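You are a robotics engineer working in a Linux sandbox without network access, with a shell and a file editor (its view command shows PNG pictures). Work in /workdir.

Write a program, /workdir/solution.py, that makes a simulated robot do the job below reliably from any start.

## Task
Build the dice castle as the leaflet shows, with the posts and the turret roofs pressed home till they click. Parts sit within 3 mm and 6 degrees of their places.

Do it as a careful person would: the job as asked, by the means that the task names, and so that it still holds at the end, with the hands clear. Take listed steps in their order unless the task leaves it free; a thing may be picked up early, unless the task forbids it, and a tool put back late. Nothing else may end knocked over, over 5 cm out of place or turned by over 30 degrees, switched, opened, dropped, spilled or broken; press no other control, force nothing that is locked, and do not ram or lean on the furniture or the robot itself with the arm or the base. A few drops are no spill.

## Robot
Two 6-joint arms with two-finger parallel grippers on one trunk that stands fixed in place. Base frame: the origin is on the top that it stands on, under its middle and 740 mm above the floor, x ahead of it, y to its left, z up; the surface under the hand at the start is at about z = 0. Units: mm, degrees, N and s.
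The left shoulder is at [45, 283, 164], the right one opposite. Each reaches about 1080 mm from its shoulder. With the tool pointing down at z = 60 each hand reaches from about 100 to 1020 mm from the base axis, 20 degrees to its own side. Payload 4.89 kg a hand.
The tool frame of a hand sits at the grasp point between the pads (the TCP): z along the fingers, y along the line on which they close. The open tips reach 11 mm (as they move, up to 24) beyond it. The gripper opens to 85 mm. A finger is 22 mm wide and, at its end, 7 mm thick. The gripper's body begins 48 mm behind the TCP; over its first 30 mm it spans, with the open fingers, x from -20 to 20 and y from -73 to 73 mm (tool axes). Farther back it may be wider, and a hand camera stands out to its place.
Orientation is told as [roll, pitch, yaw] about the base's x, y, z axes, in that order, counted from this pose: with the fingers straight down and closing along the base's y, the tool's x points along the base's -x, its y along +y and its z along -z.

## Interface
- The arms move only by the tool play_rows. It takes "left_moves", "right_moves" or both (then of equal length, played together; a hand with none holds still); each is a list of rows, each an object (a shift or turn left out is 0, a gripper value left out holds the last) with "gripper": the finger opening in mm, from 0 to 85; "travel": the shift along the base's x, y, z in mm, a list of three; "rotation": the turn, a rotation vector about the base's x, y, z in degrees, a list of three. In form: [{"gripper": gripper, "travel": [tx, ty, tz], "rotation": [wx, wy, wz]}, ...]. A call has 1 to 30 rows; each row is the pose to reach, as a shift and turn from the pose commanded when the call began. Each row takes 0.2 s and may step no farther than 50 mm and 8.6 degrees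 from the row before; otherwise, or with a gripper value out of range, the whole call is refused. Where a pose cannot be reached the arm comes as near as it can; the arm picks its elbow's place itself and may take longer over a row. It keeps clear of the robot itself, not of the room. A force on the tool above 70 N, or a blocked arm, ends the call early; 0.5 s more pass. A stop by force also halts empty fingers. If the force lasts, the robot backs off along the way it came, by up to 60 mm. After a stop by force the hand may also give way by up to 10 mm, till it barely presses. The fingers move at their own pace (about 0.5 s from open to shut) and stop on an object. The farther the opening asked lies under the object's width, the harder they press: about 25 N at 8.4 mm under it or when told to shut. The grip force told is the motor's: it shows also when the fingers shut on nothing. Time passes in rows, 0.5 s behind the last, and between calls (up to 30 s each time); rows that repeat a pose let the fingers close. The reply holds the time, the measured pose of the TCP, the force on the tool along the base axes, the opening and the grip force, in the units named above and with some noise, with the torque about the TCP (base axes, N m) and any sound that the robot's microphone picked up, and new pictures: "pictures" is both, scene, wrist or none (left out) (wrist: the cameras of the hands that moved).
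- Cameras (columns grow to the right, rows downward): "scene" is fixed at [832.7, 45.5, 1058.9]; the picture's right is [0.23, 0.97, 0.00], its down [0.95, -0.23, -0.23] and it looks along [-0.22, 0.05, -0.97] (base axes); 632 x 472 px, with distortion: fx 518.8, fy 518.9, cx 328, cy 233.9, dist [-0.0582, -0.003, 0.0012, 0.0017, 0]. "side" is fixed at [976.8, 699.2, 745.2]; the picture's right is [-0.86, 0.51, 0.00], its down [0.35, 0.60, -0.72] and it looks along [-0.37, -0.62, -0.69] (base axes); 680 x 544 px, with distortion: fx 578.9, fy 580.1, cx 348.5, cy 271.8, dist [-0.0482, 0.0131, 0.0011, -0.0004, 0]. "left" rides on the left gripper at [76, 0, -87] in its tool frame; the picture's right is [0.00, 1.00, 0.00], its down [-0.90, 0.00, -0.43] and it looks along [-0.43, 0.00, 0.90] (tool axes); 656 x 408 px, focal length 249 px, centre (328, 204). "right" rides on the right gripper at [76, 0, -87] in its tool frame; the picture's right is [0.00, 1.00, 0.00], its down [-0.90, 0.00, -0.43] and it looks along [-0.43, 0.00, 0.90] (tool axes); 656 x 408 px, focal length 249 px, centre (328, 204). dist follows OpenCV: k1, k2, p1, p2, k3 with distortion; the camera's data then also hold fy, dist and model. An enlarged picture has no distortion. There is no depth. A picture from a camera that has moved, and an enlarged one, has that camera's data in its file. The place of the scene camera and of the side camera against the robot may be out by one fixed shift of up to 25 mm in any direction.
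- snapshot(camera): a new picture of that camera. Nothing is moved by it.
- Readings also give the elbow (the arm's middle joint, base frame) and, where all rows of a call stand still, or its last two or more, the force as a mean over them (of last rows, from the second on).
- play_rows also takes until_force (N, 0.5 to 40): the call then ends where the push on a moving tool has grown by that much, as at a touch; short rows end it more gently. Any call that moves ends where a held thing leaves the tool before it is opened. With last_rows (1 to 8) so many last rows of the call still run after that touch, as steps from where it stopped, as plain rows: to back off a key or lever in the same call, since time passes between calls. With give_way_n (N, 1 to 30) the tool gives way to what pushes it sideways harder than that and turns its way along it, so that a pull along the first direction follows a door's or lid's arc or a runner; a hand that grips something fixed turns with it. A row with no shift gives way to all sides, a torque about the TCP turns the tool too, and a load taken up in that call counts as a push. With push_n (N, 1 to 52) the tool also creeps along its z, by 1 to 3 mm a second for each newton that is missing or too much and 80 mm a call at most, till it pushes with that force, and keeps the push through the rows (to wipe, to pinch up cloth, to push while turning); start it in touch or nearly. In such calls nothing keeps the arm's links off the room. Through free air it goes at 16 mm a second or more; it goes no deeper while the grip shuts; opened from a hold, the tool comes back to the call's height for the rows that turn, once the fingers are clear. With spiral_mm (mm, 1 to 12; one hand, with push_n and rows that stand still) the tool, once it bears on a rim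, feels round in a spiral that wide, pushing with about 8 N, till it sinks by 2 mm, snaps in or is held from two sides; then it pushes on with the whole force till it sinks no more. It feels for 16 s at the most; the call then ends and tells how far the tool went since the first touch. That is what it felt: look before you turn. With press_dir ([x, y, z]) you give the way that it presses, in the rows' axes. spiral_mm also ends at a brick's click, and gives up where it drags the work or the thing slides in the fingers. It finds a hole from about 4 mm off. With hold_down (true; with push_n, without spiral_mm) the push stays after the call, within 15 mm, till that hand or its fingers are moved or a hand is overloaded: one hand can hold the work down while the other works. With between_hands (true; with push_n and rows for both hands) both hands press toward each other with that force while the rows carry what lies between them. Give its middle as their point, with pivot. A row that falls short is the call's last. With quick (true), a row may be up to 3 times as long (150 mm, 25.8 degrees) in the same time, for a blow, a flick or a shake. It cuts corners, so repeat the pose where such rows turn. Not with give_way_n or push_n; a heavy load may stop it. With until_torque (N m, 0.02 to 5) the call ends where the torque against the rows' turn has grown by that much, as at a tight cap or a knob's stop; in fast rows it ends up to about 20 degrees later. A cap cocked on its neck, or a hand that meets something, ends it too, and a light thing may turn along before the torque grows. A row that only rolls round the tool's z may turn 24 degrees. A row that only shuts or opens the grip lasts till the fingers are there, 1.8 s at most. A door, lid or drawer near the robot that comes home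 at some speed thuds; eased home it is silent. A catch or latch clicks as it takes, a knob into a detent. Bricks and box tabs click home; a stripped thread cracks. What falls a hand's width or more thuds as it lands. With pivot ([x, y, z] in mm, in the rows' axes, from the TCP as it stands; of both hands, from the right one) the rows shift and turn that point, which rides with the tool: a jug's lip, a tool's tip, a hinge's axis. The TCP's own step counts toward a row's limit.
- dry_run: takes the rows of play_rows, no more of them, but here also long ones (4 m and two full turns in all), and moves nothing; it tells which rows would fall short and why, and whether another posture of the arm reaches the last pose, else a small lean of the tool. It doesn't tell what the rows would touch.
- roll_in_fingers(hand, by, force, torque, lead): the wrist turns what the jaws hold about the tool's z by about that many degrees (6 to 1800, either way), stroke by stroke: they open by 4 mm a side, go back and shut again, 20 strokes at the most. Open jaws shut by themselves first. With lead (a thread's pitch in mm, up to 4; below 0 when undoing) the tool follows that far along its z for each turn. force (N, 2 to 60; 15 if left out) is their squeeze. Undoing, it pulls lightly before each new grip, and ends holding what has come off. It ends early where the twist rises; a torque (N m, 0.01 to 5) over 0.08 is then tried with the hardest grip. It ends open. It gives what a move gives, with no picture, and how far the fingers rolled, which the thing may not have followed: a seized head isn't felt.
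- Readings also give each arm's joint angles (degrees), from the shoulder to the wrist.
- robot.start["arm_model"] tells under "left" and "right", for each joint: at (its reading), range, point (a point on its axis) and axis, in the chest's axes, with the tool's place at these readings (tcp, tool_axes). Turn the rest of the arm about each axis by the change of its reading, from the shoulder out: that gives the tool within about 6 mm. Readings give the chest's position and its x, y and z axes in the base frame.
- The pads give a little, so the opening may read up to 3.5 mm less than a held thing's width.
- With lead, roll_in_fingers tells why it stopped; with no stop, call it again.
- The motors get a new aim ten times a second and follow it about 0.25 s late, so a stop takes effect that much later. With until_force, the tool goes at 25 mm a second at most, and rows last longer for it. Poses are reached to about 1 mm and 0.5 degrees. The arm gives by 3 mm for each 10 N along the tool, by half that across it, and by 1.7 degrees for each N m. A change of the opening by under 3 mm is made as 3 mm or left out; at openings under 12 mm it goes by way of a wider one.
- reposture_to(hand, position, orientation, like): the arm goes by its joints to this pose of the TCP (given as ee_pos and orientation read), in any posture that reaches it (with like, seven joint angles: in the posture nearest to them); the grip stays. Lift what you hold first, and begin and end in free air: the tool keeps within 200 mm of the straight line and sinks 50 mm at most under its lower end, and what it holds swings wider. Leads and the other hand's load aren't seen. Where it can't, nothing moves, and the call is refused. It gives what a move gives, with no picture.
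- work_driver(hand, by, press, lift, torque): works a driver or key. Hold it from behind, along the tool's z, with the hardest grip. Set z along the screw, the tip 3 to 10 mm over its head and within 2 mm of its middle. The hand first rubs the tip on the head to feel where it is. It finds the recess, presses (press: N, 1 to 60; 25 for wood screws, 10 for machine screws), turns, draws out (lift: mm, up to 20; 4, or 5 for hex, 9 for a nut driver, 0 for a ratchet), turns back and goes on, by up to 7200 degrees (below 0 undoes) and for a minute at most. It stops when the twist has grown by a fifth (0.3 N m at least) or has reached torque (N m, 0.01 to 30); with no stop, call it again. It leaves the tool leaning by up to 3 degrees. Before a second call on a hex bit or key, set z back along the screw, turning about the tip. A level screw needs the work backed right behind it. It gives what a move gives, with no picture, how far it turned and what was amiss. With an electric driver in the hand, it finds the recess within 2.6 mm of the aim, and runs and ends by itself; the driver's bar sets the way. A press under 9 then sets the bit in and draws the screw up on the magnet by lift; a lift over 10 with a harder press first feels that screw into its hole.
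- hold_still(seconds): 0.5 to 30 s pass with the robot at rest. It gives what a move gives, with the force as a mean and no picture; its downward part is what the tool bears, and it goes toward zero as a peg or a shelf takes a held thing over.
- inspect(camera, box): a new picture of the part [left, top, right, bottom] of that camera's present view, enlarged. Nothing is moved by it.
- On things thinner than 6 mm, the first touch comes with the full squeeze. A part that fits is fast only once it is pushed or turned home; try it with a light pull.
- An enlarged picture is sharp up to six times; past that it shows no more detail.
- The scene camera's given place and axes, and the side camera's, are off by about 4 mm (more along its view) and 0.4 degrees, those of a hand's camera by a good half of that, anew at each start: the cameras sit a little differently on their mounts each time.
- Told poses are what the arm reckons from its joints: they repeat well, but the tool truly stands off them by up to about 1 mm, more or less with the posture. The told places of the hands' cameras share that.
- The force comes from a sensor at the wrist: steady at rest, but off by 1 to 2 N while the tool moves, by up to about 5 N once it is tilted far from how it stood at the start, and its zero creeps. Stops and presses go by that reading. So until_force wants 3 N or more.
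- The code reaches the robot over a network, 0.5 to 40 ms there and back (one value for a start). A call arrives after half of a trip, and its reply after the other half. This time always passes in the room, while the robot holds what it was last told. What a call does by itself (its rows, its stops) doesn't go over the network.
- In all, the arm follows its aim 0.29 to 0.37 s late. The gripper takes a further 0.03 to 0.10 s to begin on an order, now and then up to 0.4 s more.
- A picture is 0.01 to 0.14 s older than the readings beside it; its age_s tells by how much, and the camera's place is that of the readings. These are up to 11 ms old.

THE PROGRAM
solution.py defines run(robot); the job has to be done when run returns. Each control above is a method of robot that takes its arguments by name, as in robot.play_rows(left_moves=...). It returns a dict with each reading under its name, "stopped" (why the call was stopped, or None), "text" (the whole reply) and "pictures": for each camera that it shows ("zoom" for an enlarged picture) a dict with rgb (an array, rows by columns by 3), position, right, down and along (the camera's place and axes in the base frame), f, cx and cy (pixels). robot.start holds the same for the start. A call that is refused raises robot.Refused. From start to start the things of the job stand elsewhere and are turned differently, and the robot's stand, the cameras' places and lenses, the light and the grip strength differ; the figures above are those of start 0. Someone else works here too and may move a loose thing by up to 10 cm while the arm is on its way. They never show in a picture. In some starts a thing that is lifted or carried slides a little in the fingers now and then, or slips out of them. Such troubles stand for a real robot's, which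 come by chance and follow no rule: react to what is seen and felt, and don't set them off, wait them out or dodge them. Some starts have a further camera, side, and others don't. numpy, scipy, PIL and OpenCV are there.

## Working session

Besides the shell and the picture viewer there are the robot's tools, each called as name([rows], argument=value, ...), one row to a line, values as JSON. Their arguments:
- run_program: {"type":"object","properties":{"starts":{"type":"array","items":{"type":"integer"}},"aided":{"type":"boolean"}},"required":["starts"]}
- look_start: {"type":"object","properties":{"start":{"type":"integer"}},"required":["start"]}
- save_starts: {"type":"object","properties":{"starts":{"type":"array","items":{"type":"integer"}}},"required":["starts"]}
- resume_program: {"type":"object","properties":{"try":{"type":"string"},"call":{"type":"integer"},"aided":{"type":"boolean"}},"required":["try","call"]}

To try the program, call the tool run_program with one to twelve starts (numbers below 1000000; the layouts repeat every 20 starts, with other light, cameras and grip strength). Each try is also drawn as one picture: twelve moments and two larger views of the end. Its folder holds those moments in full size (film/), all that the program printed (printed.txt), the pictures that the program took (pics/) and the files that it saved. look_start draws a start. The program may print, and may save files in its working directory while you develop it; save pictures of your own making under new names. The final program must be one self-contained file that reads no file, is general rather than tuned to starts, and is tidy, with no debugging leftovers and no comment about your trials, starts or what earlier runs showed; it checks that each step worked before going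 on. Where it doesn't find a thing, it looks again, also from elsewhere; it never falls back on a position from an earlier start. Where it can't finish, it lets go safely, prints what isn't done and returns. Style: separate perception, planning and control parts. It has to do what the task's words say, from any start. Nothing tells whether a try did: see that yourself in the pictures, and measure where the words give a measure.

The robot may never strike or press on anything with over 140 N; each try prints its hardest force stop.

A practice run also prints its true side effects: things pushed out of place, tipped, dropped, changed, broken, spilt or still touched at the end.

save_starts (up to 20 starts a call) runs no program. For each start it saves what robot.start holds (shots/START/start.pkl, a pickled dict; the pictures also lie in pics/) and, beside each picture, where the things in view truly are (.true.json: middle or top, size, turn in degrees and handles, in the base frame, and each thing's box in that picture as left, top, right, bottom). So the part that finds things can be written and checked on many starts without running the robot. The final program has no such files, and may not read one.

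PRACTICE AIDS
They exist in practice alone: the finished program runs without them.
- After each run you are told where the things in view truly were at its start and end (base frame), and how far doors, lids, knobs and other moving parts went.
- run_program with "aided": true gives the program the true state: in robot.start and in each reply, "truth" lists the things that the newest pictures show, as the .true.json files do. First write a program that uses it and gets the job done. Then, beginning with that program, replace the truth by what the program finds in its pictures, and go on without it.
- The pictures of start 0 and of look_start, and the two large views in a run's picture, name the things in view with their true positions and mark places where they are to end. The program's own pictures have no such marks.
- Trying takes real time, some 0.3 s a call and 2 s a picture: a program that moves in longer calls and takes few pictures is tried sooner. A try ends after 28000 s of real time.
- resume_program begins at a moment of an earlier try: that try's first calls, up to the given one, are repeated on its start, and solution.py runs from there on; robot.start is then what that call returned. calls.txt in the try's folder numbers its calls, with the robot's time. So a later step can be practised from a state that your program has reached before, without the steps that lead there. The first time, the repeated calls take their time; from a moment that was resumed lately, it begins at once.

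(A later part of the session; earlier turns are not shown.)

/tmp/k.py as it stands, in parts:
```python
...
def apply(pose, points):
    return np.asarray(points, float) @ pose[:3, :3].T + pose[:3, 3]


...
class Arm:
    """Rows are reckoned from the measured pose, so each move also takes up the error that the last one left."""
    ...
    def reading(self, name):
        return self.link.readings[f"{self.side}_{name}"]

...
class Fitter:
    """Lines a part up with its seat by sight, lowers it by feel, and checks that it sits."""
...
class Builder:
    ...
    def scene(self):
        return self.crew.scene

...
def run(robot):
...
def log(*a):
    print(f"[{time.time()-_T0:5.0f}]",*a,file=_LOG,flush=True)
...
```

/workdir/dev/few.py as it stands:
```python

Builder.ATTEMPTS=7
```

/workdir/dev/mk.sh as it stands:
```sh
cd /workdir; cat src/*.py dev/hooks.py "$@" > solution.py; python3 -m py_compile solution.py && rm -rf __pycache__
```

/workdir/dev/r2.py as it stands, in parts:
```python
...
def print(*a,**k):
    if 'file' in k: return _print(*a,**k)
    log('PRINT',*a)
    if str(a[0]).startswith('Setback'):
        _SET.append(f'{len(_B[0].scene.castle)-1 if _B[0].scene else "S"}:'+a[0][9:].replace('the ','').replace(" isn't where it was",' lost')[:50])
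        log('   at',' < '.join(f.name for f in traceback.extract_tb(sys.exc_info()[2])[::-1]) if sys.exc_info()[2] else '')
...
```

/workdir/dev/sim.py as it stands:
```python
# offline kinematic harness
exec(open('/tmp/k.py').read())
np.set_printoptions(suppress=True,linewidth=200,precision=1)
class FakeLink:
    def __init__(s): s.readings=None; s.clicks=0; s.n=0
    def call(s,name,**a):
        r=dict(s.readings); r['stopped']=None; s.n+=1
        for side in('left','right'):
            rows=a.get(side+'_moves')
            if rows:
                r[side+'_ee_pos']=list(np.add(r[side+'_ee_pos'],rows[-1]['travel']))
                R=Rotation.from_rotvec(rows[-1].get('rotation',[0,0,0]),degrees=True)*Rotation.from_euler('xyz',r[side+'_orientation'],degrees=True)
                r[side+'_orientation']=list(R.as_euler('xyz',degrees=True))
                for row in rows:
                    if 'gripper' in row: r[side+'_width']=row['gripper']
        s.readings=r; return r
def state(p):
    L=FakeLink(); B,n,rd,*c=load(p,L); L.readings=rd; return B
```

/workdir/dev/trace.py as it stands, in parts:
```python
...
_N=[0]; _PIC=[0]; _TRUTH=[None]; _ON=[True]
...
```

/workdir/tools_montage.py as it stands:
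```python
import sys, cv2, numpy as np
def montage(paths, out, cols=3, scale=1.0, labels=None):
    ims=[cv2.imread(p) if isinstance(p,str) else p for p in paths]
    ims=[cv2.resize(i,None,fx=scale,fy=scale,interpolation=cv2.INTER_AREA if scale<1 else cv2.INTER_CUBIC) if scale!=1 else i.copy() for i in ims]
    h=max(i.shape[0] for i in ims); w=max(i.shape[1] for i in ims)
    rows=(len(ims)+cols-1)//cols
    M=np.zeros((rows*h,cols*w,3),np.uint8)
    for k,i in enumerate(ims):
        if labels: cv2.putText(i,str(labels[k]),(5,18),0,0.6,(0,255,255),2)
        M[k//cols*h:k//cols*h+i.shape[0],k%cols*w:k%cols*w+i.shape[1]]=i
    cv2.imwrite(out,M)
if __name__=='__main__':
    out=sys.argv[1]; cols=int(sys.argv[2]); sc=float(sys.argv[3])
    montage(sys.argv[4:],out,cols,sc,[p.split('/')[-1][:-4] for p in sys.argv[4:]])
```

run_program(starts=[91,92,93,94,95])

```text
start 91: the program ran to its end; ended at 1250 s after 552 calls; force stops 0; side effects: none; picture: runs/057_start91/film.png
truly, at the start (base frame, mm): dice ramp middle [397.0, -250.0, 20.0], turned 152.0 degrees; battlement ring middle [626.0, -164.0, 19.0], turned -149.0 degrees; gate wall middle [501.0, 175.0, 56.0], turned 90.0 degrees; plain wall middle [501.0, 275.0, 56.0], turned 90.0 degrees; window wall middle [530.0, 359.0, 62.0], turned -180.0 degrees; window wall middle [530.0, 419.0, 62.0], turned -180.0 degrees; orange baffle middle [674.0, 414.0, 24.0], turned 92.0 degrees; yellow baffle middle [631.0, 285.0, 58.0], turned 90.0 degrees; banner middle [730.0, 185.0, 44.0], turned 90.0 degrees; banner middle [730.0, 285.0, 44.0], turned 90.0 degrees; corner post middle [500.0, -95.0, 71.0], turned 90.0 degrees; corner post middle [500.0, -160.0, 71.0], turned 90.0 degrees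; corner post middle [500.0, -225.0, 71.0], turned 90.0 degrees; corner post middle [500.0, -290.0, 71.0], turned 90.0 degrees; turret roof middle [468.0, -49.0, 14.0], turned 139.0 degrees; turret roof middle [419.0, -126.0, 8.0], turned 21.0 degrees
truly, at the end (base frame, mm): dice ramp middle [584.0, 35.0, 29.0], turned 90.0 degrees; battlement ring middle [584.0, 35.0, 145.0], turned -180.0 degrees; gate wall middle [619.0, 35.0, 70.0], turned 90.0 degrees; plain wall middle [548.0, 35.0, 70.0], turned 90.0 degrees; window wall middle [584.0, 71.0, 76.0], turned -180.0 degrees; window wall middle [584.0, -1.0, 76.0], turned -180.0 degrees; orange baffle middle [603.0, 36.0, 98.0], turned 90.0 degrees; yellow baffle middle [564.0, 34.0, 109.0], turned 90.0 degrees; banner middle [715.0, 82.0, 58.0], turned 90.0 degrees; banner middle [715.0, -12.0, 58.0], turned 91.0 degrees; corner post middle [548.0, 71.0, 75.0], turned 90.0 degrees; corner post middle [619.0, -1.0, 75.0], turned 90.0 degrees; corner post middle [620.0, 71.0, 75.0], turned 89.0 degrees; corner post middle [547.0, -1.0, 75.0], turned 89.0 degrees; turret roof middle [620.0, -1.0, 167.0], turned -60.0 degrees; turret roof middle [620.0, 71.0, 167.0], turned 146.0 degrees
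Setback: the roof isn't where it was
The castle is built.

start 92: the program ran to its end; ended at 1247 s after 582 calls; force stops 0; side effects: none; picture: runs/057_start92/film.png
truly, at the start (base frame, mm): dice ramp middle [472.0, 98.0, 26.0], turned 92.0 degrees; battlement ring middle [615.0, -35.0, 19.0], turned 90.0 degrees; gate wall middle [501.0, 275.0, 56.0], turned 90.0 degrees; plain wall middle [501.0, 375.0, 56.0], turned 90.0 degrees; window wall middle [530.0, 459.0, 62.0], turned -180.0 degrees; window wall middle [530.0, 519.0, 62.0], turned -180.0 degrees; orange baffle middle [634.0, 275.0, 46.0], turned 90.0 degrees; yellow baffle middle [631.0, 385.0, 58.0], turned 90.0 degrees; banner middle [730.0, 285.0, 44.0], turned 90.0 degrees; banner middle [730.0, 385.0, 44.0], turned 90.0 degrees; corner post middle [500.0, 5.0, 71.0], turned 90.0 degrees; corner post middle [500.0, -60.0, 71.0], turned 90.0 degrees; corner post middle [500.0, -125.0, 71.0], turned 90.0 degrees; corner post middle [500.0, -190.0, 71.0], turned 90.0 degrees; turret roof middle [679.0, -136.0, 14.0], turned -22.0 degrees; turret roof middle [559.0, -140.0, 14.0], turned 42.0 degrees
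truly, at the end (base frame, mm): dice ramp middle [583.0, 135.0, 29.0], turned 91.0 degrees; battlement ring middle [584.0, 135.0, 145.0], turned 90.0 degrees; gate wall middle [619.0, 135.0, 70.0], turned 90.0 degrees; plain wall middle [548.0, 134.0, 70.0], turned 91.0 degrees; window wall middle [584.0, 99.0, 76.0], turned -179.0 degrees; window wall middle [583.0, 171.0, 76.0], turned -179.0 degrees; orange baffle middle [603.0, 134.0, 98.0], turned 90.0 degrees; yellow baffle middle [564.0, 135.0, 109.0], turned 91.0 degrees; banner middle [715.0, 183.0, 58.0], turned 92.0 degrees; banner middle [716.0, 88.0, 58.0], turned 92.0 degrees; corner post middle [548.0, 98.0, 75.0], turned 90.0 degrees; corner post middle [620.0, 99.0, 75.0], turned 90.0 degrees; corner post middle [547.0, 171.0, 75.0], turned 90.0 degrees; corner post middle [619.0, 171.0, 75.0], turned 90.0 degrees; turret roof middle [620.0, 99.0, 167.0], turned -70.0 degrees; turret roof middle [548.0, 98.0, 167.0], turned -109.0 degrees
The castle is built.

start 93: the program ran to its end; ended at 1286 s after 565 calls; force stops 0; side effects: none; picture: runs/057_start93/film.png
truly, at the start (base frame, mm): dice ramp middle [409.0, -223.0, 20.0], turned 158.0 degrees; battlement ring middle [603.0, -147.0, 19.0], turned 112.0 degrees; gate wall middle [501.0, 175.0, 56.0], turned 90.0 degrees; plain wall middle [501.0, 275.0, 56.0], turned 90.0 degrees; window wall middle [530.0, 359.0, 62.0], turned -180.0 degrees; window wall middle [530.0, 419.0, 62.0], turned -180.0 degrees; orange baffle middle [739.0, 369.0, 24.0], turned 29.0 degrees; yellow baffle middle [631.0, 285.0, 58.0], turned 90.0 degrees; banner middle [730.0, 185.0, 44.0], turned 90.0 degrees; banner middle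 [730.0, 285.0, 44.0], turned 90.0 degrees; corner post middle [500.0, -95.0, 71.0], turned 90.0 degrees; corner post middle [500.0, -160.0, 71.0], turned 90.0 degrees; corner post middle [500.0, -225.0, 71.0], turned 90.0 degrees; corner post middle [500.0, -290.0, 71.0], turned 90.0 degrees; turret roof middle [659.0, -251.0, 14.0], turned -157.0 degrees; turret roof middle [506.0, 8.0, 14.0], turned 87.0 degrees
truly, at the end (base frame, mm): dice ramp middle [583.0, 35.0, 29.0], turned 90.0 degrees; battlement ring middle [583.0, 35.0, 145.0], turned 91.0 degrees; gate wall middle [619.0, 35.0, 70.0], turned 90.0 degrees; plain wall middle [547.0, 35.0, 70.0], turned 90.0 degrees; window wall middle [583.0, 0.0, 76.0], turned -180.0 degrees; window wall middle [583.0, 71.0, 76.0], turned 180.0 degrees; orange baffle middle [603.0, 36.0, 98.0], turned 90.0 degrees; yellow baffle middle [563.0, 35.0, 109.0], turned 90.0 degrees; banner middle [715.0, 82.0, 58.0], turned 93.0 degrees; banner middle [715.0, -12.0, 58.0], turned 90.0 degrees; corner post middle [547.0, -1.0, 75.0], turned 91.0 degrees; corner post middle [619.0, -1.0, 75.0], turned 89.0 degrees; corner post middle [619.0, 71.0, 75.0], turned 90.0 degrees; corner post middle [547.0, 71.0, 75.0], turned 91.0 degrees; turret roof middle [547.0, 71.0, 167.0], turned 108.0 degrees; turret roof middle [619.0, 72.0, 167.0], turned -161.0 degrees
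Setback: the roof isn't where it was
Setback: the banner isn't seen in the fingers
The castle is built.

start 94: the program ran to its end; ended at 2816 s after 1191 calls; force stops 1, the hardest at 70 N; side effects: none; picture: runs/057_start94/film.png
truly, at the start (base frame, mm): dice ramp middle [716.0, -195.0, 26.0], turned -92.0 degrees; battlement ring middle [403.0, -199.0, 16.0], turned -72.0 degrees; gate wall middle [501.0, 175.0, 56.0], turned 90.0 degrees; plain wall middle [501.0, 275.0, 56.0], turned 90.0 degrees; window wall middle [530.0, 359.0, 62.0], turned -180.0 degrees; window wall middle [530.0, 419.0, 62.0], turned -180.0 degrees; orange baffle middle [612.0, 354.0, 27.0], turned 6.0 degrees; yellow baffle middle [631.0, 285.0, 58.0], turned 90.0 degrees; banner middle [730.0, 185.0, 44.0], turned 90.0 degrees; banner middle [730.0, 285.0, 44.0], turned 90.0 degrees; corner post middle [500.0, -95.0, 71.0], turned 90.0 degrees; corner post middle [500.0, -160.0, 71.0], turned 90.0 degrees; corner post middle [500.0, -225.0, 71.0], turned 90.0 degrees; corner post middle [500.0, -290.0, 71.0], turned 90.0 degrees; turret roof middle [498.0, 16.0, 14.0], turned 177.0 degrees; turret roof middle [535.0, -244.0, 14.0], turned -74.0 degrees
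truly, at the end (base frame, mm): dice ramp middle [582.0, 36.0, 29.0], turned 90.0 degrees; battlement ring middle [537.0, -11.0, 104.0], turned -27.0 degrees; gate wall middle [619.0, 36.0, 70.0], turned 90.0 degrees; plain wall middle [545.0, 36.0, 70.0], turned 90.0 degrees; window wall middle [583.0, -2.0, 76.0], turned -179.0 degrees; window wall middle [583.0, 72.0, 76.0], turned -180.0 degrees; orange baffle middle [602.0, 36.0, 98.0], turned 90.0 degrees; yellow baffle middle [561.0, 33.0, 111.0], turned 91.0 degrees; banner middle [715.0, -11.0, 58.0], turned 90.0 degrees; banner middle [715.0, 83.0, 58.0], turned 90.0 degrees; corner post middle [545.0, -3.0, 76.0], turned 90.0 degrees; corner post middle [545.0, 72.0, 76.0], turned 90.0 degrees; corner post middle [619.0, 72.0, 76.0], turned 90.0 degrees; corner post middle [619.0, -1.0, 76.0], turned 90.0 degrees; turret roof middle [557.0, -32.0, 151.0], turned 135.0 degrees; turret roof middle [494.0, 1.0, 137.0], turned 134.0 degrees
Setback: the base isn't where it was
Setback: the castle has shifted
Setback: the base isn't where it was
Setback: the base isn't where it was
Setback: the base isn't where it was
Setback: the roof isn't where it was
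Setback: the base isn't where it was
Setback: the base isn't where it was
Setback: the base isn't where it was
Setback: the base isn't where it was
Setback: the roof has slid too far in the fingers
Setback: the roof isn't seen in the fingers
Setback: the roof isn't seen in the fingers
Setback: the roof has slid too far in the fingers
Setback: the roof isn't where it was
Setback: the left arm was stopped: stopped in row 1 (left hand): the force on the tool passed its limit at 70 N (the readings are from after the stop); the commanded pose is now the measured one
Setback: the castle has shifted
Setback: the castle has shifted
Not done: 4 of the posts and roofs did not click.

start 95: the program ran to its end; ended at 1421 s after 617 calls; force stops 0; side effects: none; picture: runs/057_start95/film.png
truly, at the start (base frame, mm): dice ramp middle [569.0, -262.0, 26.0], turned 11.0 degrees; battlement ring middle [620.0, -105.0, 19.0], turned -98.0 degrees; gate wall middle [501.0, 175.0, 56.0], turned 90.0 degrees; plain wall middle [501.0, 275.0, 56.0], turned 90.0 degrees; window wall middle [530.0, 359.0, 62.0], turned -180.0 degrees; window wall middle [530.0, 419.0, 62.0], turned -180.0 degrees; orange baffle middle [634.0, 175.0, 46.0], turned 90.0 degrees; yellow baffle middle [631.0, 285.0, 58.0], turned 90.0 degrees; banner middle [730.0, 185.0, 44.0], turned 90.0 degrees; banner middle [730.0, 285.0, 44.0], turned 90.0 degrees; corner post middle [500.0, -95.0, 71.0], turned 90.0 degrees; corner post middle [500.0, -160.0, 71.0], turned 90.0 degrees; corner post middle [500.0, -225.0, 71.0], turned 90.0 degrees; corner post middle [500.0, -290.0, 71.0], turned 90.0 degrees; turret roof middle [700.0, -156.0, 14.0], turned 68.0 degrees; turret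 roof middle [678.0, -270.0, 14.0], turned 73.0 degrees
truly, at the end (base frame, mm): dice ramp middle [583.0, 35.0, 29.0], turned 90.0 degrees; battlement ring middle [583.0, 34.0, 145.0], turned 180.0 degrees; gate wall middle [619.0, 35.0, 70.0], turned 90.0 degrees; plain wall middle [547.0, 35.0, 70.0], turned 90.0 degrees; window wall middle [584.0, 71.0, 76.0], turned 180.0 degrees; window wall middle [583.0, -1.0, 76.0], turned -179.0 degrees; orange baffle middle [603.0, 35.0, 98.0], turned 90.0 degrees; yellow baffle middle [564.0, 34.0, 109.0], turned 90.0 degrees; banner middle [715.0, -12.0, 58.0], turned 90.0 degrees; banner middle [715.0, 82.0, 58.0], turned 90.0 degrees; corner post middle [547.0, -1.0, 75.0], turned 90.0 degrees; corner post middle [547.0, 71.0, 75.0], turned 90.0 degrees; corner post middle [619.0, 71.0, 75.0], turned 90.0 degrees; corner post middle [619.0, -1.0, 75.0], turned 90.0 degrees; turret roof middle [619.0, -2.0, 167.0], turned -49.0 degrees; turret roof middle [547.0, 70.0, 167.0], turned 131.0 degrees
The castle is built.
```

```bash
cd /workdir; wc -l /tmp/mc_a.txt; grep -hE "FAIL|push|Error" /tmp/mc_a.txt | cut -c1-170
```

```text
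87 /tmp/mc_a.txt
4009 OK   052_start19/14 roof [-10. -71.] push roof[-80.   0.]7/42deg stop7 carry5 333s
4024 OK   038_start75/1 post [ -26. -126.] push ring[  9. -34.]7/0deg hand6 112s
4028 OK   052_start19/3 post [  13. -130.] push post[48. 27.]6/22deg carry4 103s
4042 OK   052_start3/15 roof [ 18. -79.] push roof[ 69. -40.]6/42deg stop5 carry0 286s
```

View /workdir/runs/057_start94/film.png

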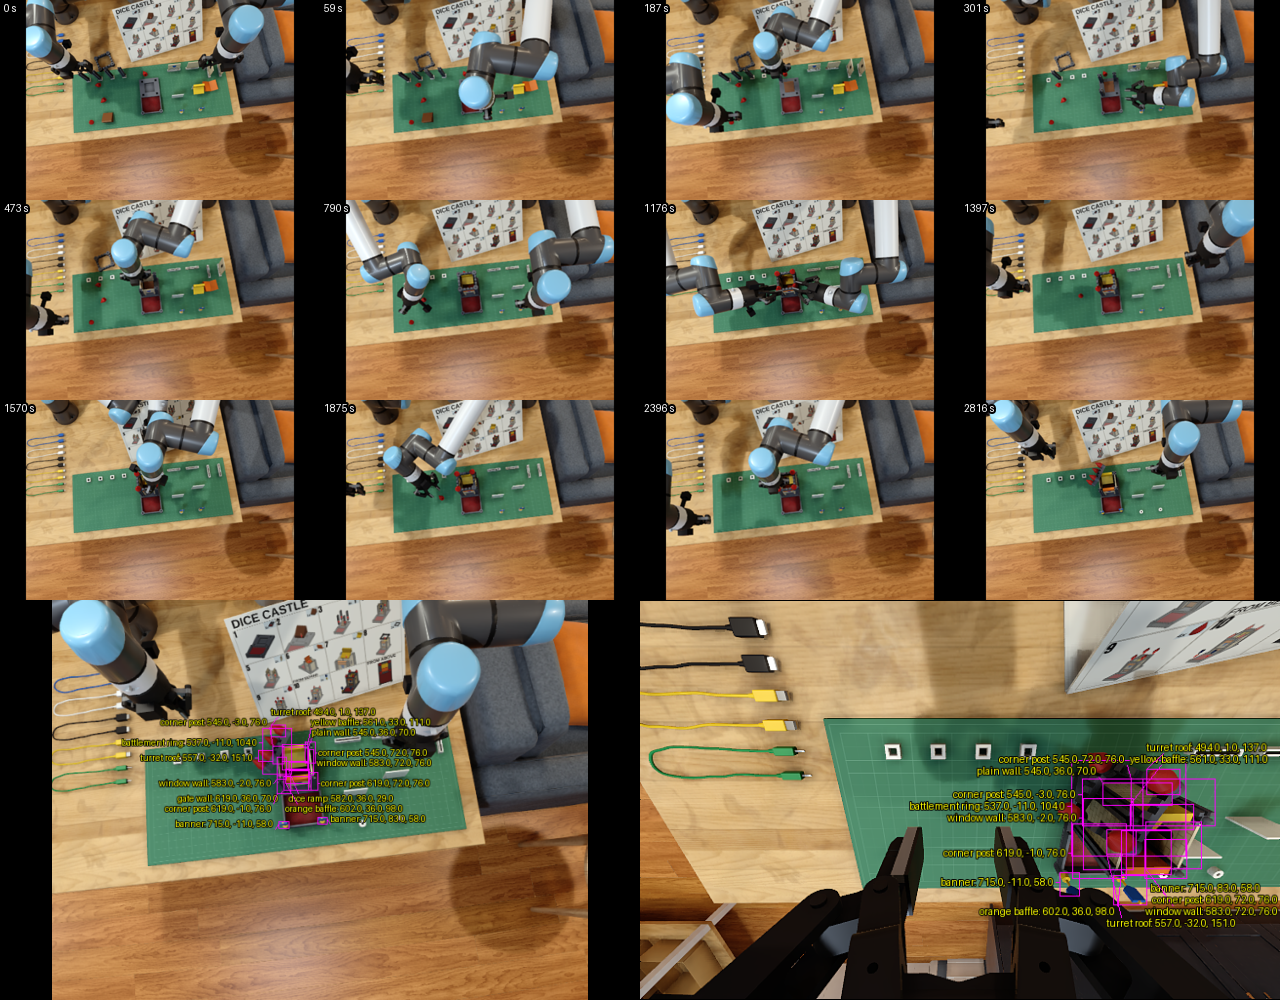

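```bash
cd /workdir; pkill -f dev/mc.py; cat runs/057_start94/printed.txt | head -5; ls runs/057_start94/pics | wc -l; ls runs/057_start94/pics | sed -n '1,6p;200,206p'; grep -n snapshot runs/057_start94/calls.txt | tr '\n' ' '; cat dev/bycall.py
```

```text
Setback: the base isn't where it was
Setback: the castle has shifted
Setback: the base isn't where it was
Setback: the base isn't where it was
Setback: the base isn't where it was
666
000_left.json
000_left.png
000_right.json
000_right.png
000_scene.json
000_scene.png
277_zoom.png
279_zoom.json
279_zoom.png
289_zoom.json
289_zoom.png
291_zoom.json
291_zoom.png
489:489 1175.8 s snapshot 511:511 1227.0 s snapshot 529:529 1278.8 s snapshot 547:547 1323.8 s snapshot 577:577 1409.3 s snapshot 604:604 1483.0 s snapshot 619:619 1523.9 s snapshot 636:636 1570.2 s snapshot 650:650 1606.6 s snapshot 896:896 2273.8 s snapshot import sys,glob,subprocess
R=sys.argv[1]; calls=[int(l.split()[0]) for l in open(R+'/calls.txt') if 'inspect' in l]
pics=sorted(glob.glob(R+'/pics/*_zoom.png'),key=lambda p:int(p.split('/')[-1].split('_')[0]))
m=dict(zip(calls,pics)); subprocess.run(['python3','/workdir/tools_montage.py','/tmp/m.png',sys.argv[2],sys.argv[3]]+[m[int(c)] for c in sys.argv[4:]])
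```

```bash
cd /workdir; R=runs/057_start94; sed -n '440,530p' $R/calls.txt | awk '{printf "%s:%s%s ", $1,$2,substr($4,1,1)}'; echo; cat tools_montage.py; python3 dev/bycall.py $R 4 330 $(awk '$1>=452 && $1<=528 && $4=="inspect"{print $1}' $R/calls.txt | tail -20)
```

```text
440:1014.3p 441:1017.4p 442:1021.2p 443:1021.2i 444:1026.0p 445:1031.9p 446:1033.6p 447:1033.6i 448:1038.4p 449:1041.7p 450:1046.4p 451:1046.4i 452:1069.4p 453:1073.5p 454:1073.5i 455:1074.9p 456:1078.0p 457:1079.3p 458:1080.7p 459:1083.5p 460:1089.8p 461:1095.1p 462:1096.4p 463:1097.9p 464:1102.4p 465:1107.7p 466:1107.7i 467:1113.4p 468:1113.4i 469:1118.1p 470:1118.1i 471:1135.4p 472:1139.3p 473:1144.0p 474:1147.9p 475:1147.9i 476:1149.3p 477:1152.5p 478:1153.8p 479:1155.1p 480:1157.2p 481:1160.0p 482:1166.1p 483:1172.4p 484:1172.4i 485:1172.4i 486:1174.9p 487:1174.9i 488:1174.9i 489:1175.8s 490:1182.4p 491:1186.4p 492:1186.4i 493:1190.4p 494:1190.4i 495:1193.6p 496:1195.7p 497:1195.7i 498:1203.5p 499:1210.8p 500:1212.3p 501:1212.3i 502:1212.4i 503:1215.9p 504:1217.2p 505:1223.7p 506:1223.7i 507:1223.8i 508:1226.1p 509:1226.1i 510:1226.2i 511:1227.0s 512:1232.8p 513:1235.4p 514:1235.4i 515:1241.9p 516:1246.4p 517:1246.4i 518:1252.1p 519:1252.1i 520:1260.1p 521:1264.6p 522:1270.1p 523:1275.5p 524:1275.6i 525:1275.6i 526:1277.9p 527:1277.9i 528:1278.0i 529:1278.8s 530:1285.4p 
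import sys, cv2, numpy as np
def montage(paths, out, cols=3, scale=1.0, labels=None):
    ims=[cv2.imread(p) if isinstance(p,str) else p for p in paths]
    ims=[cv2.resize(i,None,fx=scale,fy=scale,interpolation=cv2.INTER_AREA if scale<1 else cv2.INTER_CUBIC) if scale!=1 else i.copy() for i in ims]
    h=max(i.shape[0] for i in ims); w=max(i.shape[1] for i in ims)
    rows=(len(ims)+cols-1)//cols
    M=np.zeros((rows*h,cols*w,3),np.uint8)
    for k,i in enumerate(ims):
        if labels: cv2.putText(i,str(labels[k]),(5,18),0,0.6,(0,255,255),2)
        M[k//cols*h:k//cols*h+i.shape[0],k%cols*w:k%cols*w+i.shape[1]]=i
    cv2.imwrite(out,M)
if __name__=='__main__':
    out=sys.argv[1]; cols=int(sys.argv[2]); sc=float(sys.argv[3])
    montage(sys.argv[4:],out,cols,sc,[p.split('/')[-1][:-4] for p in sys.argv[4:]])Traceback (most recent call last):
  File "/workdir/tools_montage.py", line 14, in <module>
    montage(sys.argv[4:],out,cols,sc,[p.split('/')[-1][:-4] for p in sys.argv[4:]])
    ~~~~~~~^^^^^^^^^^^^^^^^^^^^^^^^^^^^^^^^^^^^^^^^^^^^^^^^^^^^^^^^^^^^^^^^^^^^^^^^
  File "/workdir/tools_montage.py", line 4, in montage
    ims=[cv2.resize(i,None,fx=scale,fy=scale,interpolation=cv2.INTER_AREA if scale<1 else cv2.INTER_CUBIC) if scale!=1 else i.copy() for i in ims]
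         ~~~~~~~~~~^^^^^^^^^^^^^^^^^^^^^^^^^^^^^^^^^^^^^^^^^^^^^^^^^^^^^^^^^^^^^^^^^^^^^^^^^^^^^^^^^^^^^^^
cv2.error: OpenCV(4.12.0) /io/opencv/modules/core/src/alloc.cpp:73: error: (-4:Insufficient memory) Failed to allocate 87440601600 bytes in function 'OutOfMemoryError'
```

View /tmp/m.png

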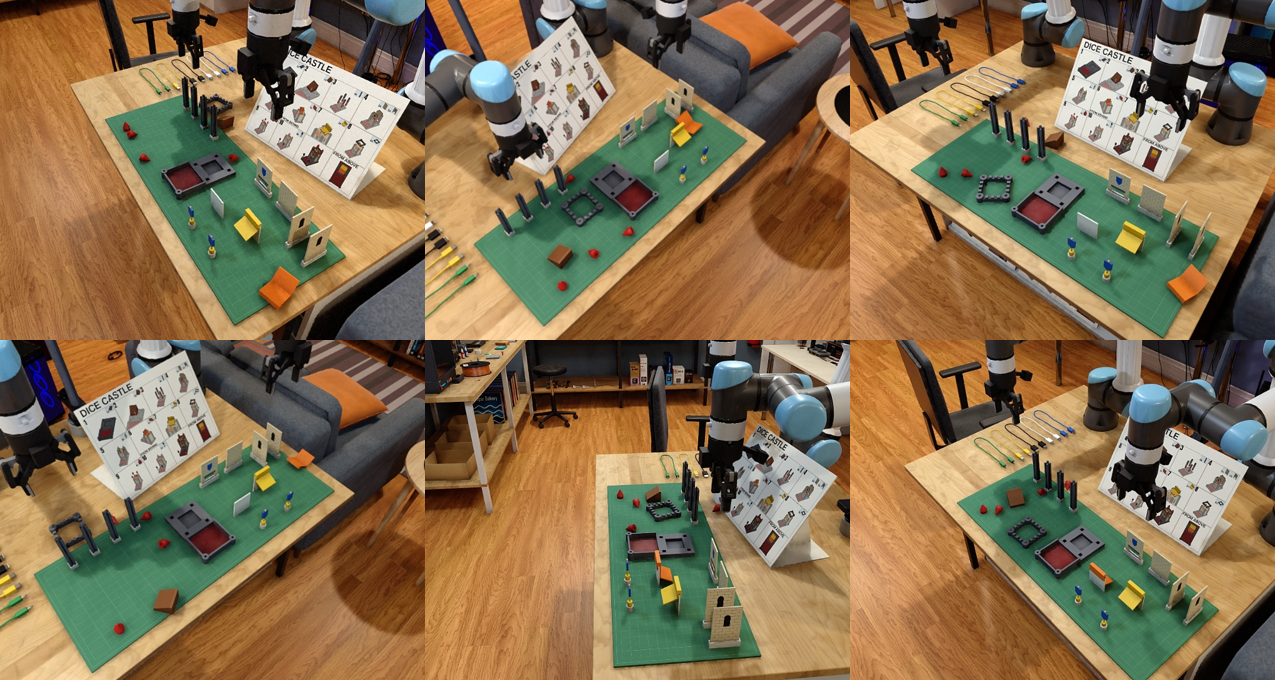

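```bash
cd /workdir; R=runs/057_start94; python3 dev/bycall.py $R 3 0.66 484 485 487 488 492 494 506 507 509 510 527 528
```

```text
(no output)
```

View /tmp/m.png

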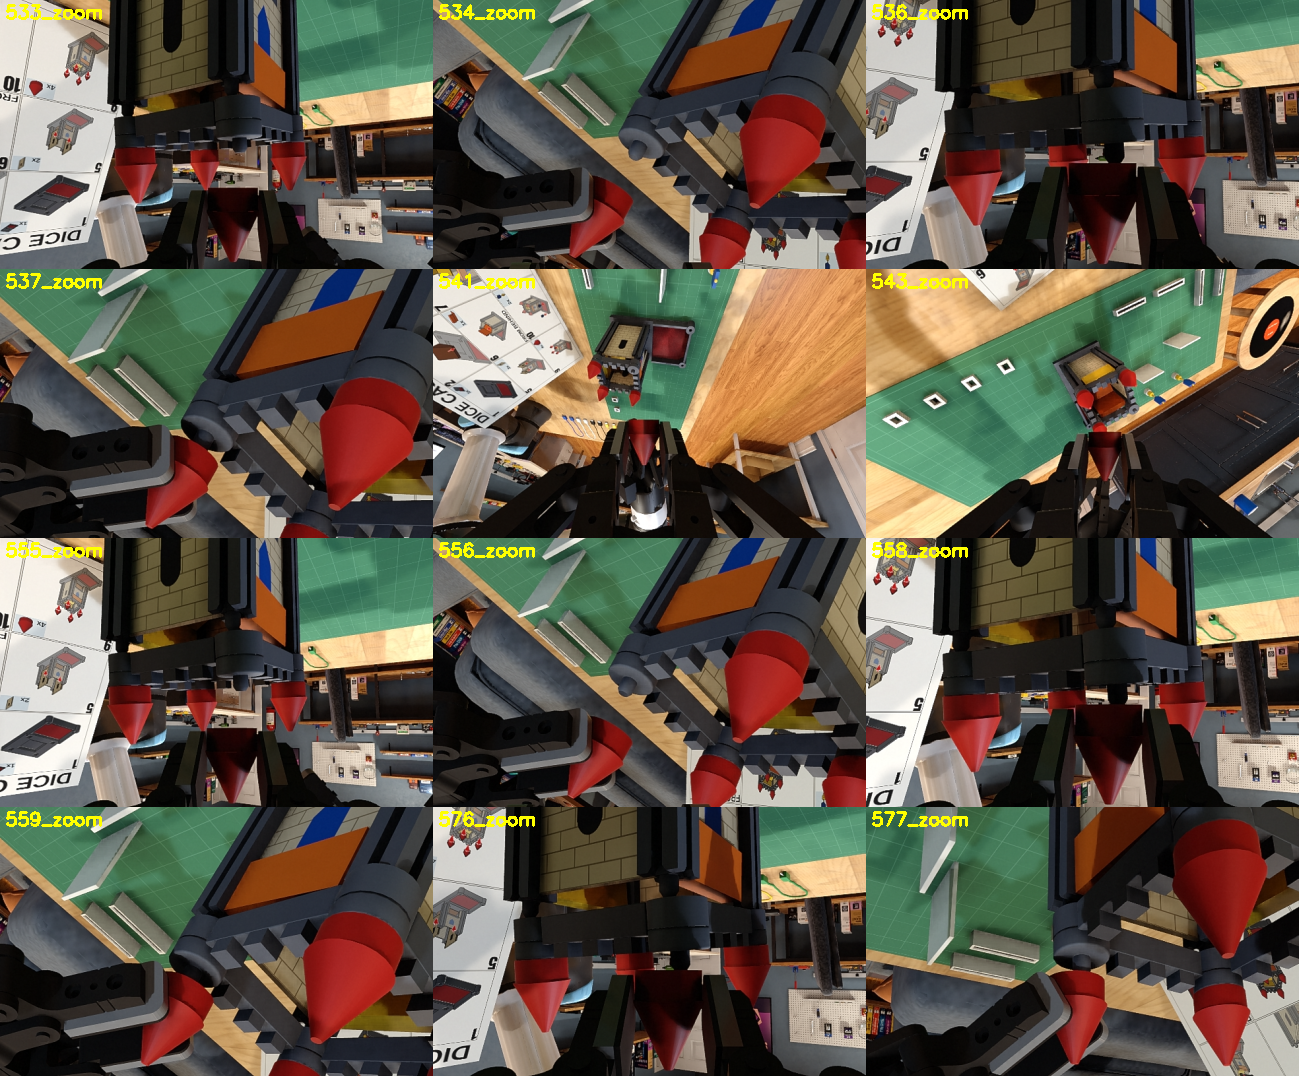

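```bash
cd /workdir; R=runs/057_start94; sed -n '330,440p' $R/calls.txt | awk '{printf "%s:%d%s ", $1,$2,substr($4,1,1)}'; echo; python3 - <<'E'
R='/workdir/runs/057_start94'
L=[l.split() for l in open(R+'/calls.txt')]
pairs=[int(a[0]) for a,b in zip(L,L[1:]) if a[3]=='inspect' and b[3]=='inspect' and 330<int(a[0])<480]
print(pairs)
import subprocess
subprocess.run(['python3','/workdir/dev/bycall.py',R,'4','0.5']+[str(c+k) for c in pairs[-12:] for k in (0,1)])
E
```

```text
330:769i 331:769i 332:771p 333:771i 334:771i 335:775p 336:777p 337:778p 338:778i 339:778i 340:784p 341:789p 342:789i 343:795p 344:795i 345:800p 346:800i 347:807p 348:807i 349:809p 350:812p 351:813p 352:815p 353:819p 354:826p 355:826i 356:826i 357:828p 358:828i 359:828i 360:831p 361:833p 362:834p 363:834i 364:834i 365:842p 366:843p 367:845p 368:847p 369:849p 370:851p 371:852p 372:854p 373:858p 374:858i 375:863p 376:863i 377:867p 378:871p 379:871i 380:883p 381:883i 382:884p 383:887p 384:889p 385:890p 386:892p 387:897p 388:901p 389:908p 390:908i 391:908i 392:911p 393:911i 394:911i 395:914p 396:915p 397:917p 398:917i 399:917i 400:926p 401:929p 402:930p 403:933p 404:934p 405:936p 406:938p 407:939p 408:942p 409:943i 410:948p 411:948i 412:953p 413:953i 414:965p 415:965i 416:966p 417:970p 418:971p 419:972p 420:977p 421:981p 422:987p 423:987i 424:987i 425:989p 426:989i 427:989i 428:993p 429:994p 430:996p 431:996i 432:996i 433:1001p 434:1003p 435:1005p 436:1008p 437:1009p 438:1011p 439:1013p 440:1014p 
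[333, 338, 355, 358, 363, 390, 393, 398, 423, 426, 431]
```

View /tmp/m.png

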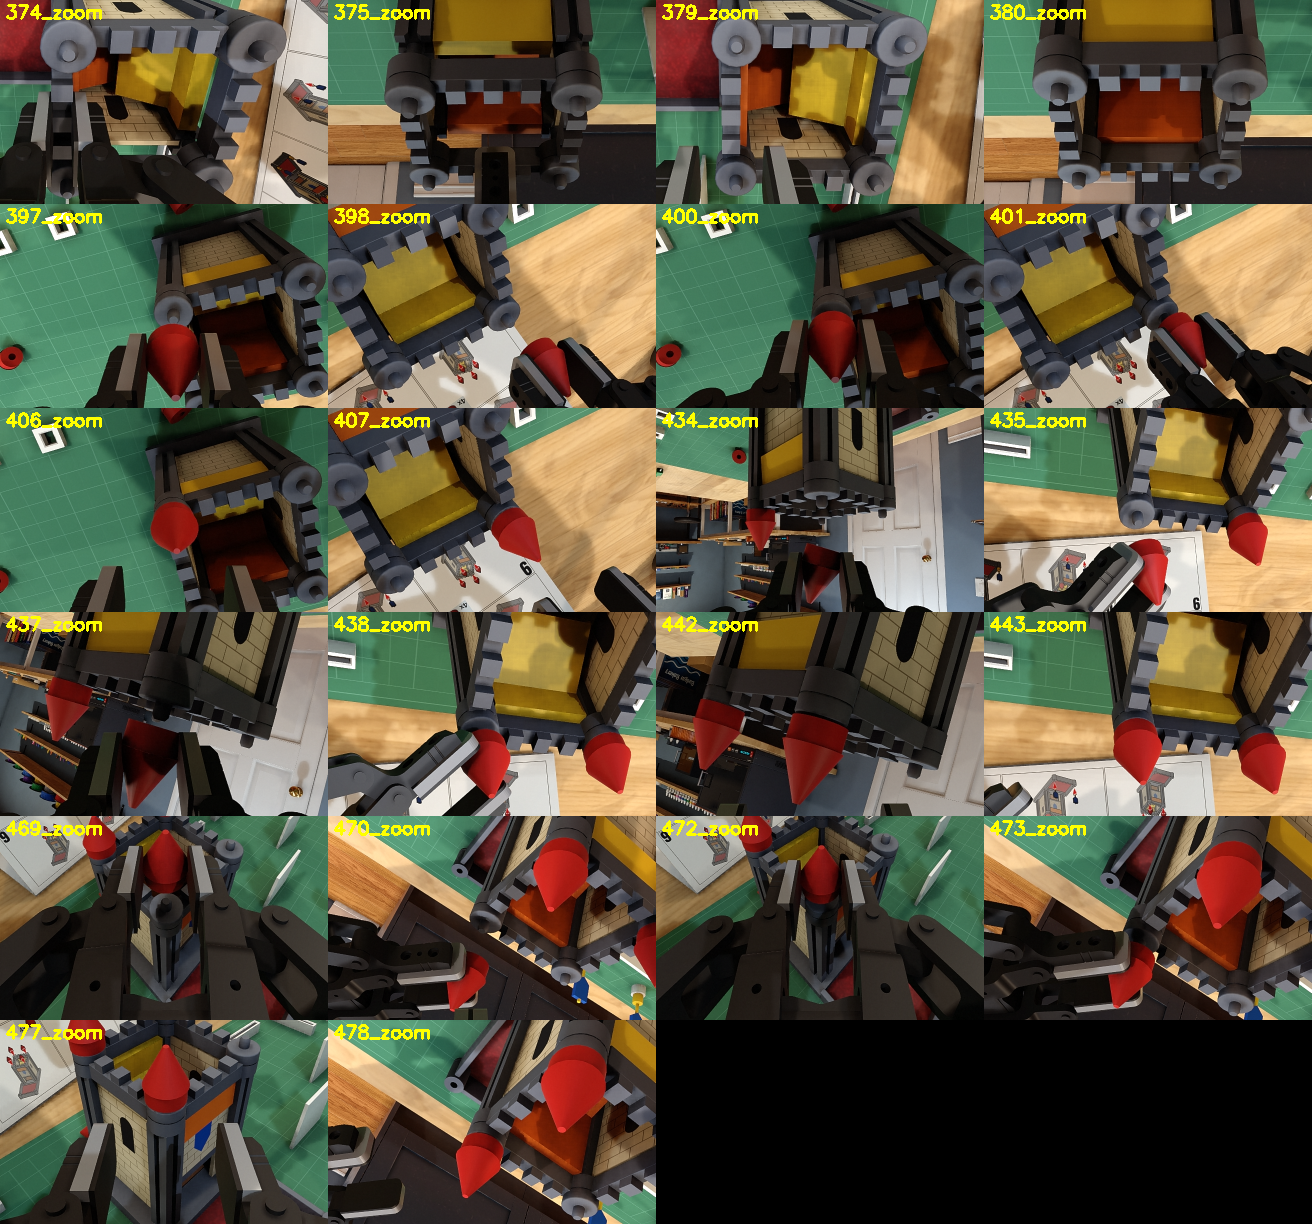

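```bash
cd /workdir; echo 15 > dev/upto.txt; sed -i 's/=7/=2/' dev/few.py; cat > dev/r10.py <<'E'
_onudge=Arm.nudge
def _nudge(self,travel,shares=(1,1,1)):
    _onudge(self,travel,shares); log(f'      nudge {np.round(travel,2)} pos{self.reading("ee_pos")} F{np.round(self.force,1)} T{self.reading("ft_torque")}')
Arm.nudge=_nudge
_opc=Fitter.press_corner
def _pc(self,corner,newtons):
    log('  PRESS',corner,newtons,apply(self.crew.scene.castle[0].pose,(*corner,0)).round(1)); _opc(self,corner,newtons)
    r=self.crew.link.robot.snapshot(camera='scene'); _N[0]+=1
    log('  AFTER',[(t['name'][:6],np.round(t['centre'],1).tolist(),t.get('tilt')) for t in r.get('truth',[]) if t['name'][:6] in('battle','turret') and t['centre'][2]>100])
Fitter.press_corner=_pc
E
sh dev/mk.sh dev/trace.py dev/r2.py dev/r10.py dev/few.py
```

```text
(no output)
```

run_program(starts=[94], aided=true)

```text
start 94: the program ran to its end; ended at 1081 s after 461 calls; force stops 0; side effects: none; picture: runs/058_start94/film.png
truly, at the start (base frame, mm): dice ramp middle [716.0, -195.0, 26.0], turned -92.0 degrees; battlement ring middle [403.0, -199.0, 16.0], turned -72.0 degrees; gate wall middle [501.0, 175.0, 56.0], turned 90.0 degrees; plain wall middle [501.0, 275.0, 56.0], turned 90.0 degrees; window wall middle [530.0, 359.0, 62.0], turned -180.0 degrees; window wall middle [530.0, 419.0, 62.0], turned -180.0 degrees; orange baffle middle [612.0, 354.0, 27.0], turned 6.0 degrees; yellow baffle middle [631.0, 285.0, 58.0], turned 90.0 degrees; banner middle [730.0, 185.0, 44.0], turned 90.0 degrees; banner middle [730.0, 285.0, 44.0], turned 90.0 degrees; corner post middle [500.0, -95.0, 71.0], turned 90.0 degrees; corner post middle [500.0, -160.0, 71.0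], turned 90.0 degrees; corner post middle [500.0, -225.0, 71.0], turned 90.0 degrees; corner post middle [500.0, -290.0, 71.0], turned 90.0 degrees; turret roof middle [498.0, 16.0, 14.0], turned 177.0 degrees; turret roof middle [535.0, -244.0, 14.0], turned -74.0 degrees
truly, at the end (base frame, mm): dice ramp middle [583.0, 35.0, 29.0], turned 90.0 degrees; battlement ring middle [583.0, 35.0, 145.0], turned 1.0 degrees; gate wall middle [619.0, 35.0, 70.0], turned 90.0 degrees; plain wall middle [547.0, 35.0, 70.0], turned 90.0 degrees; window wall middle [583.0, -1.0, 76.0], turned -179.0 degrees; window wall middle [583.0, 71.0, 76.0], turned -180.0 degrees; orange baffle middle [602.0, 35.0, 98.0], turned 90.0 degrees; yellow baffle middle [564.0, 34.0, 109.0], turned 90.0 degrees; banner middle [730.0, 185.0, 44.0], turned 90.0 degrees; banner middle [730.0, 285.0, 44.0], turned 90.0 degrees; corner post middle [547.0, 71.0, 75.0], turned 90.0 degrees; corner post middle [619.0, 71.0, 75.0], turned 90.0 degrees; corner post middle [619.0, -1.0, 75.0], turned 90.0 degrees; corner post middle [547.0, -1.0, 75.0], turned 90.0 degrees; turret roof middle [681.0, -122.0, 14.0], turned 156.0 degrees; turret roof middle [620.0, 0.0, 167.0], turned -69.0 degrees
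stopped at 15 []
```

```bash
cd /workdir; sed -n '/STEP 12/,$p' runs/058_start94/log.txt | grep -E "STEP|STATE|heard|PRINT|PRESS|AFTER|nudge|until_force': 3" | cut -c1-210
```

```text
[  518] STEP 12 roof
[  546]   #360 t824.7 r {'until_force': 6} pos[545.5, -0.9, 179.3] F[0.2, -0.1, 1.9] w24.7 heard: pop / stopped in row 11 (right hand): TOUCH 
[  547]   #361 t826.0 r {} pos[545.4, -0.9, 179.2] F[0.2, -0.5, 0.4] w38.7 heard: snap 
[  549]   PRESS (np.float64(-36.0), np.float64(-36.0)) 24 [546.7  -1.3  20. ]
[  553]   #368 t839.1 r {'until_force': 3} pos[546.7, -0.9, 207.6] F[0.4, 0.0, 1.3] w0.0 stopped in row 11 (right hand): TOUCH 
[  555]       nudge [-0.84 -0.54 -8.  ] pos[546.3, -1.2, 206.9] F[ 0.  -0.2 14.6] T[-0.02, -0.01, 0.01]
[  557]   #370 t842.5 r {} pos[546.6, -1.4, 205.7] F[-1.1, 0.6, 25.3] w0.0 heard: snap 
[  557]       nudge [-0.49 -0.32 -5.4 ] pos[546.6, -1.4, 205.7] F[-1.2  0.  25.3] T[-0.11, 0.01, 0.02]
[  559]       nudge [ 1.75  1.13 15.5 ] pos[546.6, -1.0, 209.0] F[-0.1 -0.6 -0.4] T[0.0, -0.01, 0.01]
[  560]   AFTER [('battle', [583.0, 35.0, 145.0], 0)]
[  560] STATE 13 call 373 t 845.5
[  560] STEP 13 roof
[  650]   PRESS (np.float64(-36.0), np.float64(36.0)) 24 [546.8  70.7  20. ]
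[  656]   #421 t986.0 r {'until_force': 3} pos[546.5, 71.1, 207.6] F[-1.0, 0.5, 0.6] w0.0 stopped in row 11 (right hand): TOUCH 
[  658]       nudge [-0.79 -0.62 -8.  ] pos[545.7, 70.2, 206.7] F[-0.6 -0.1 14.9] T[-0.11, -0.12, 0.01]
[  660]   #423 t989.4 r {} pos[545.7, 70.5, 205.8] F[-0.8, 1.8, 25.3] w0.0 heard: snap 
[  660]       nudge [-0.45 -0.35 -5.45] pos[545.7, 70.5, 205.8] F[-0.7  0.7 25.6] T[-0.14, -0.14, 0.02]
[  662]       nudge [ 1.63  1.27 15.65] pos[546.2, 70.5, 209.7] F[-0.5 -0.7  0.6] T[-0.06, -0.08, 0.0]
[  663]   AFTER [('battle', [583.0, 35.0, 145.0], 0)]
[  663] STATE 14 call 426 t 992.4
[  663] STEP 14 roof
[  714]   PRESS (np.float64(36.0), np.float64(-36.0)) 24 [618.7  -1.5  20. ]
[  721]   #456 t1074.8 l {'until_force': 3} pos[619.2, -1.7, 208.0] F[0.5, 0.8, 1.7] w0.0 stopped in row 12 (left hand): TOUCH 
[  723]       nudge [-0.87  0.5  -8.  ] pos[619.1, -1.8, 207.3] F[ 0.1 -0.1 14.7] T[-0.11, 0.03, 0.03]
[  726]   #458 t1078.2 l {} pos[618.8, -1.4, 206.1] F[1.0, 0.1, 23.9] w0.0 heard: snap 
[  726]       nudge [-0.5   0.29 -5.35] pos[618.8, -1.4, 206.1] F[ 0.8 -1.  22.8] T[-0.13, -0.01, 0.02]
[  728]       nudge [ 1.81 -1.04 15.45] pos[619.0, -1.3, 209.4] F[-0.1 -0.6 -0.5] T[-0.07, 0.0, 0.0]
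[  729]   AFTER [('battle', [583.0, 35.0, 145.0], 0), ('turret', [620.0, 0.0, 167.0], 0)]
[  729] STATE 15 call 461 t 1081.2
```

```bash
cd /workdir; R=runs/057_start94; python3 dev/bycall.py $R 3 0.66 443 447 451 454 466 468 470 475; cat > solution.py <<'E'
def run(robot):
    s=robot.start
    print([l[:90] for l in s['text'].split('\n') if l.startswith(('heard','stopp')) or 'ee_pos' in l or 'wrist_force' in l or 'orient' in l or 'width' in l])
    r=robot.snapshot(camera='scene')
    print([(t['name'][:6],t['centre'],t.get('tilt')) for t in r.get('truth',[]) if t['name'][:6] in('battle','turret','corner')])
E
```

```text
(no output)
```

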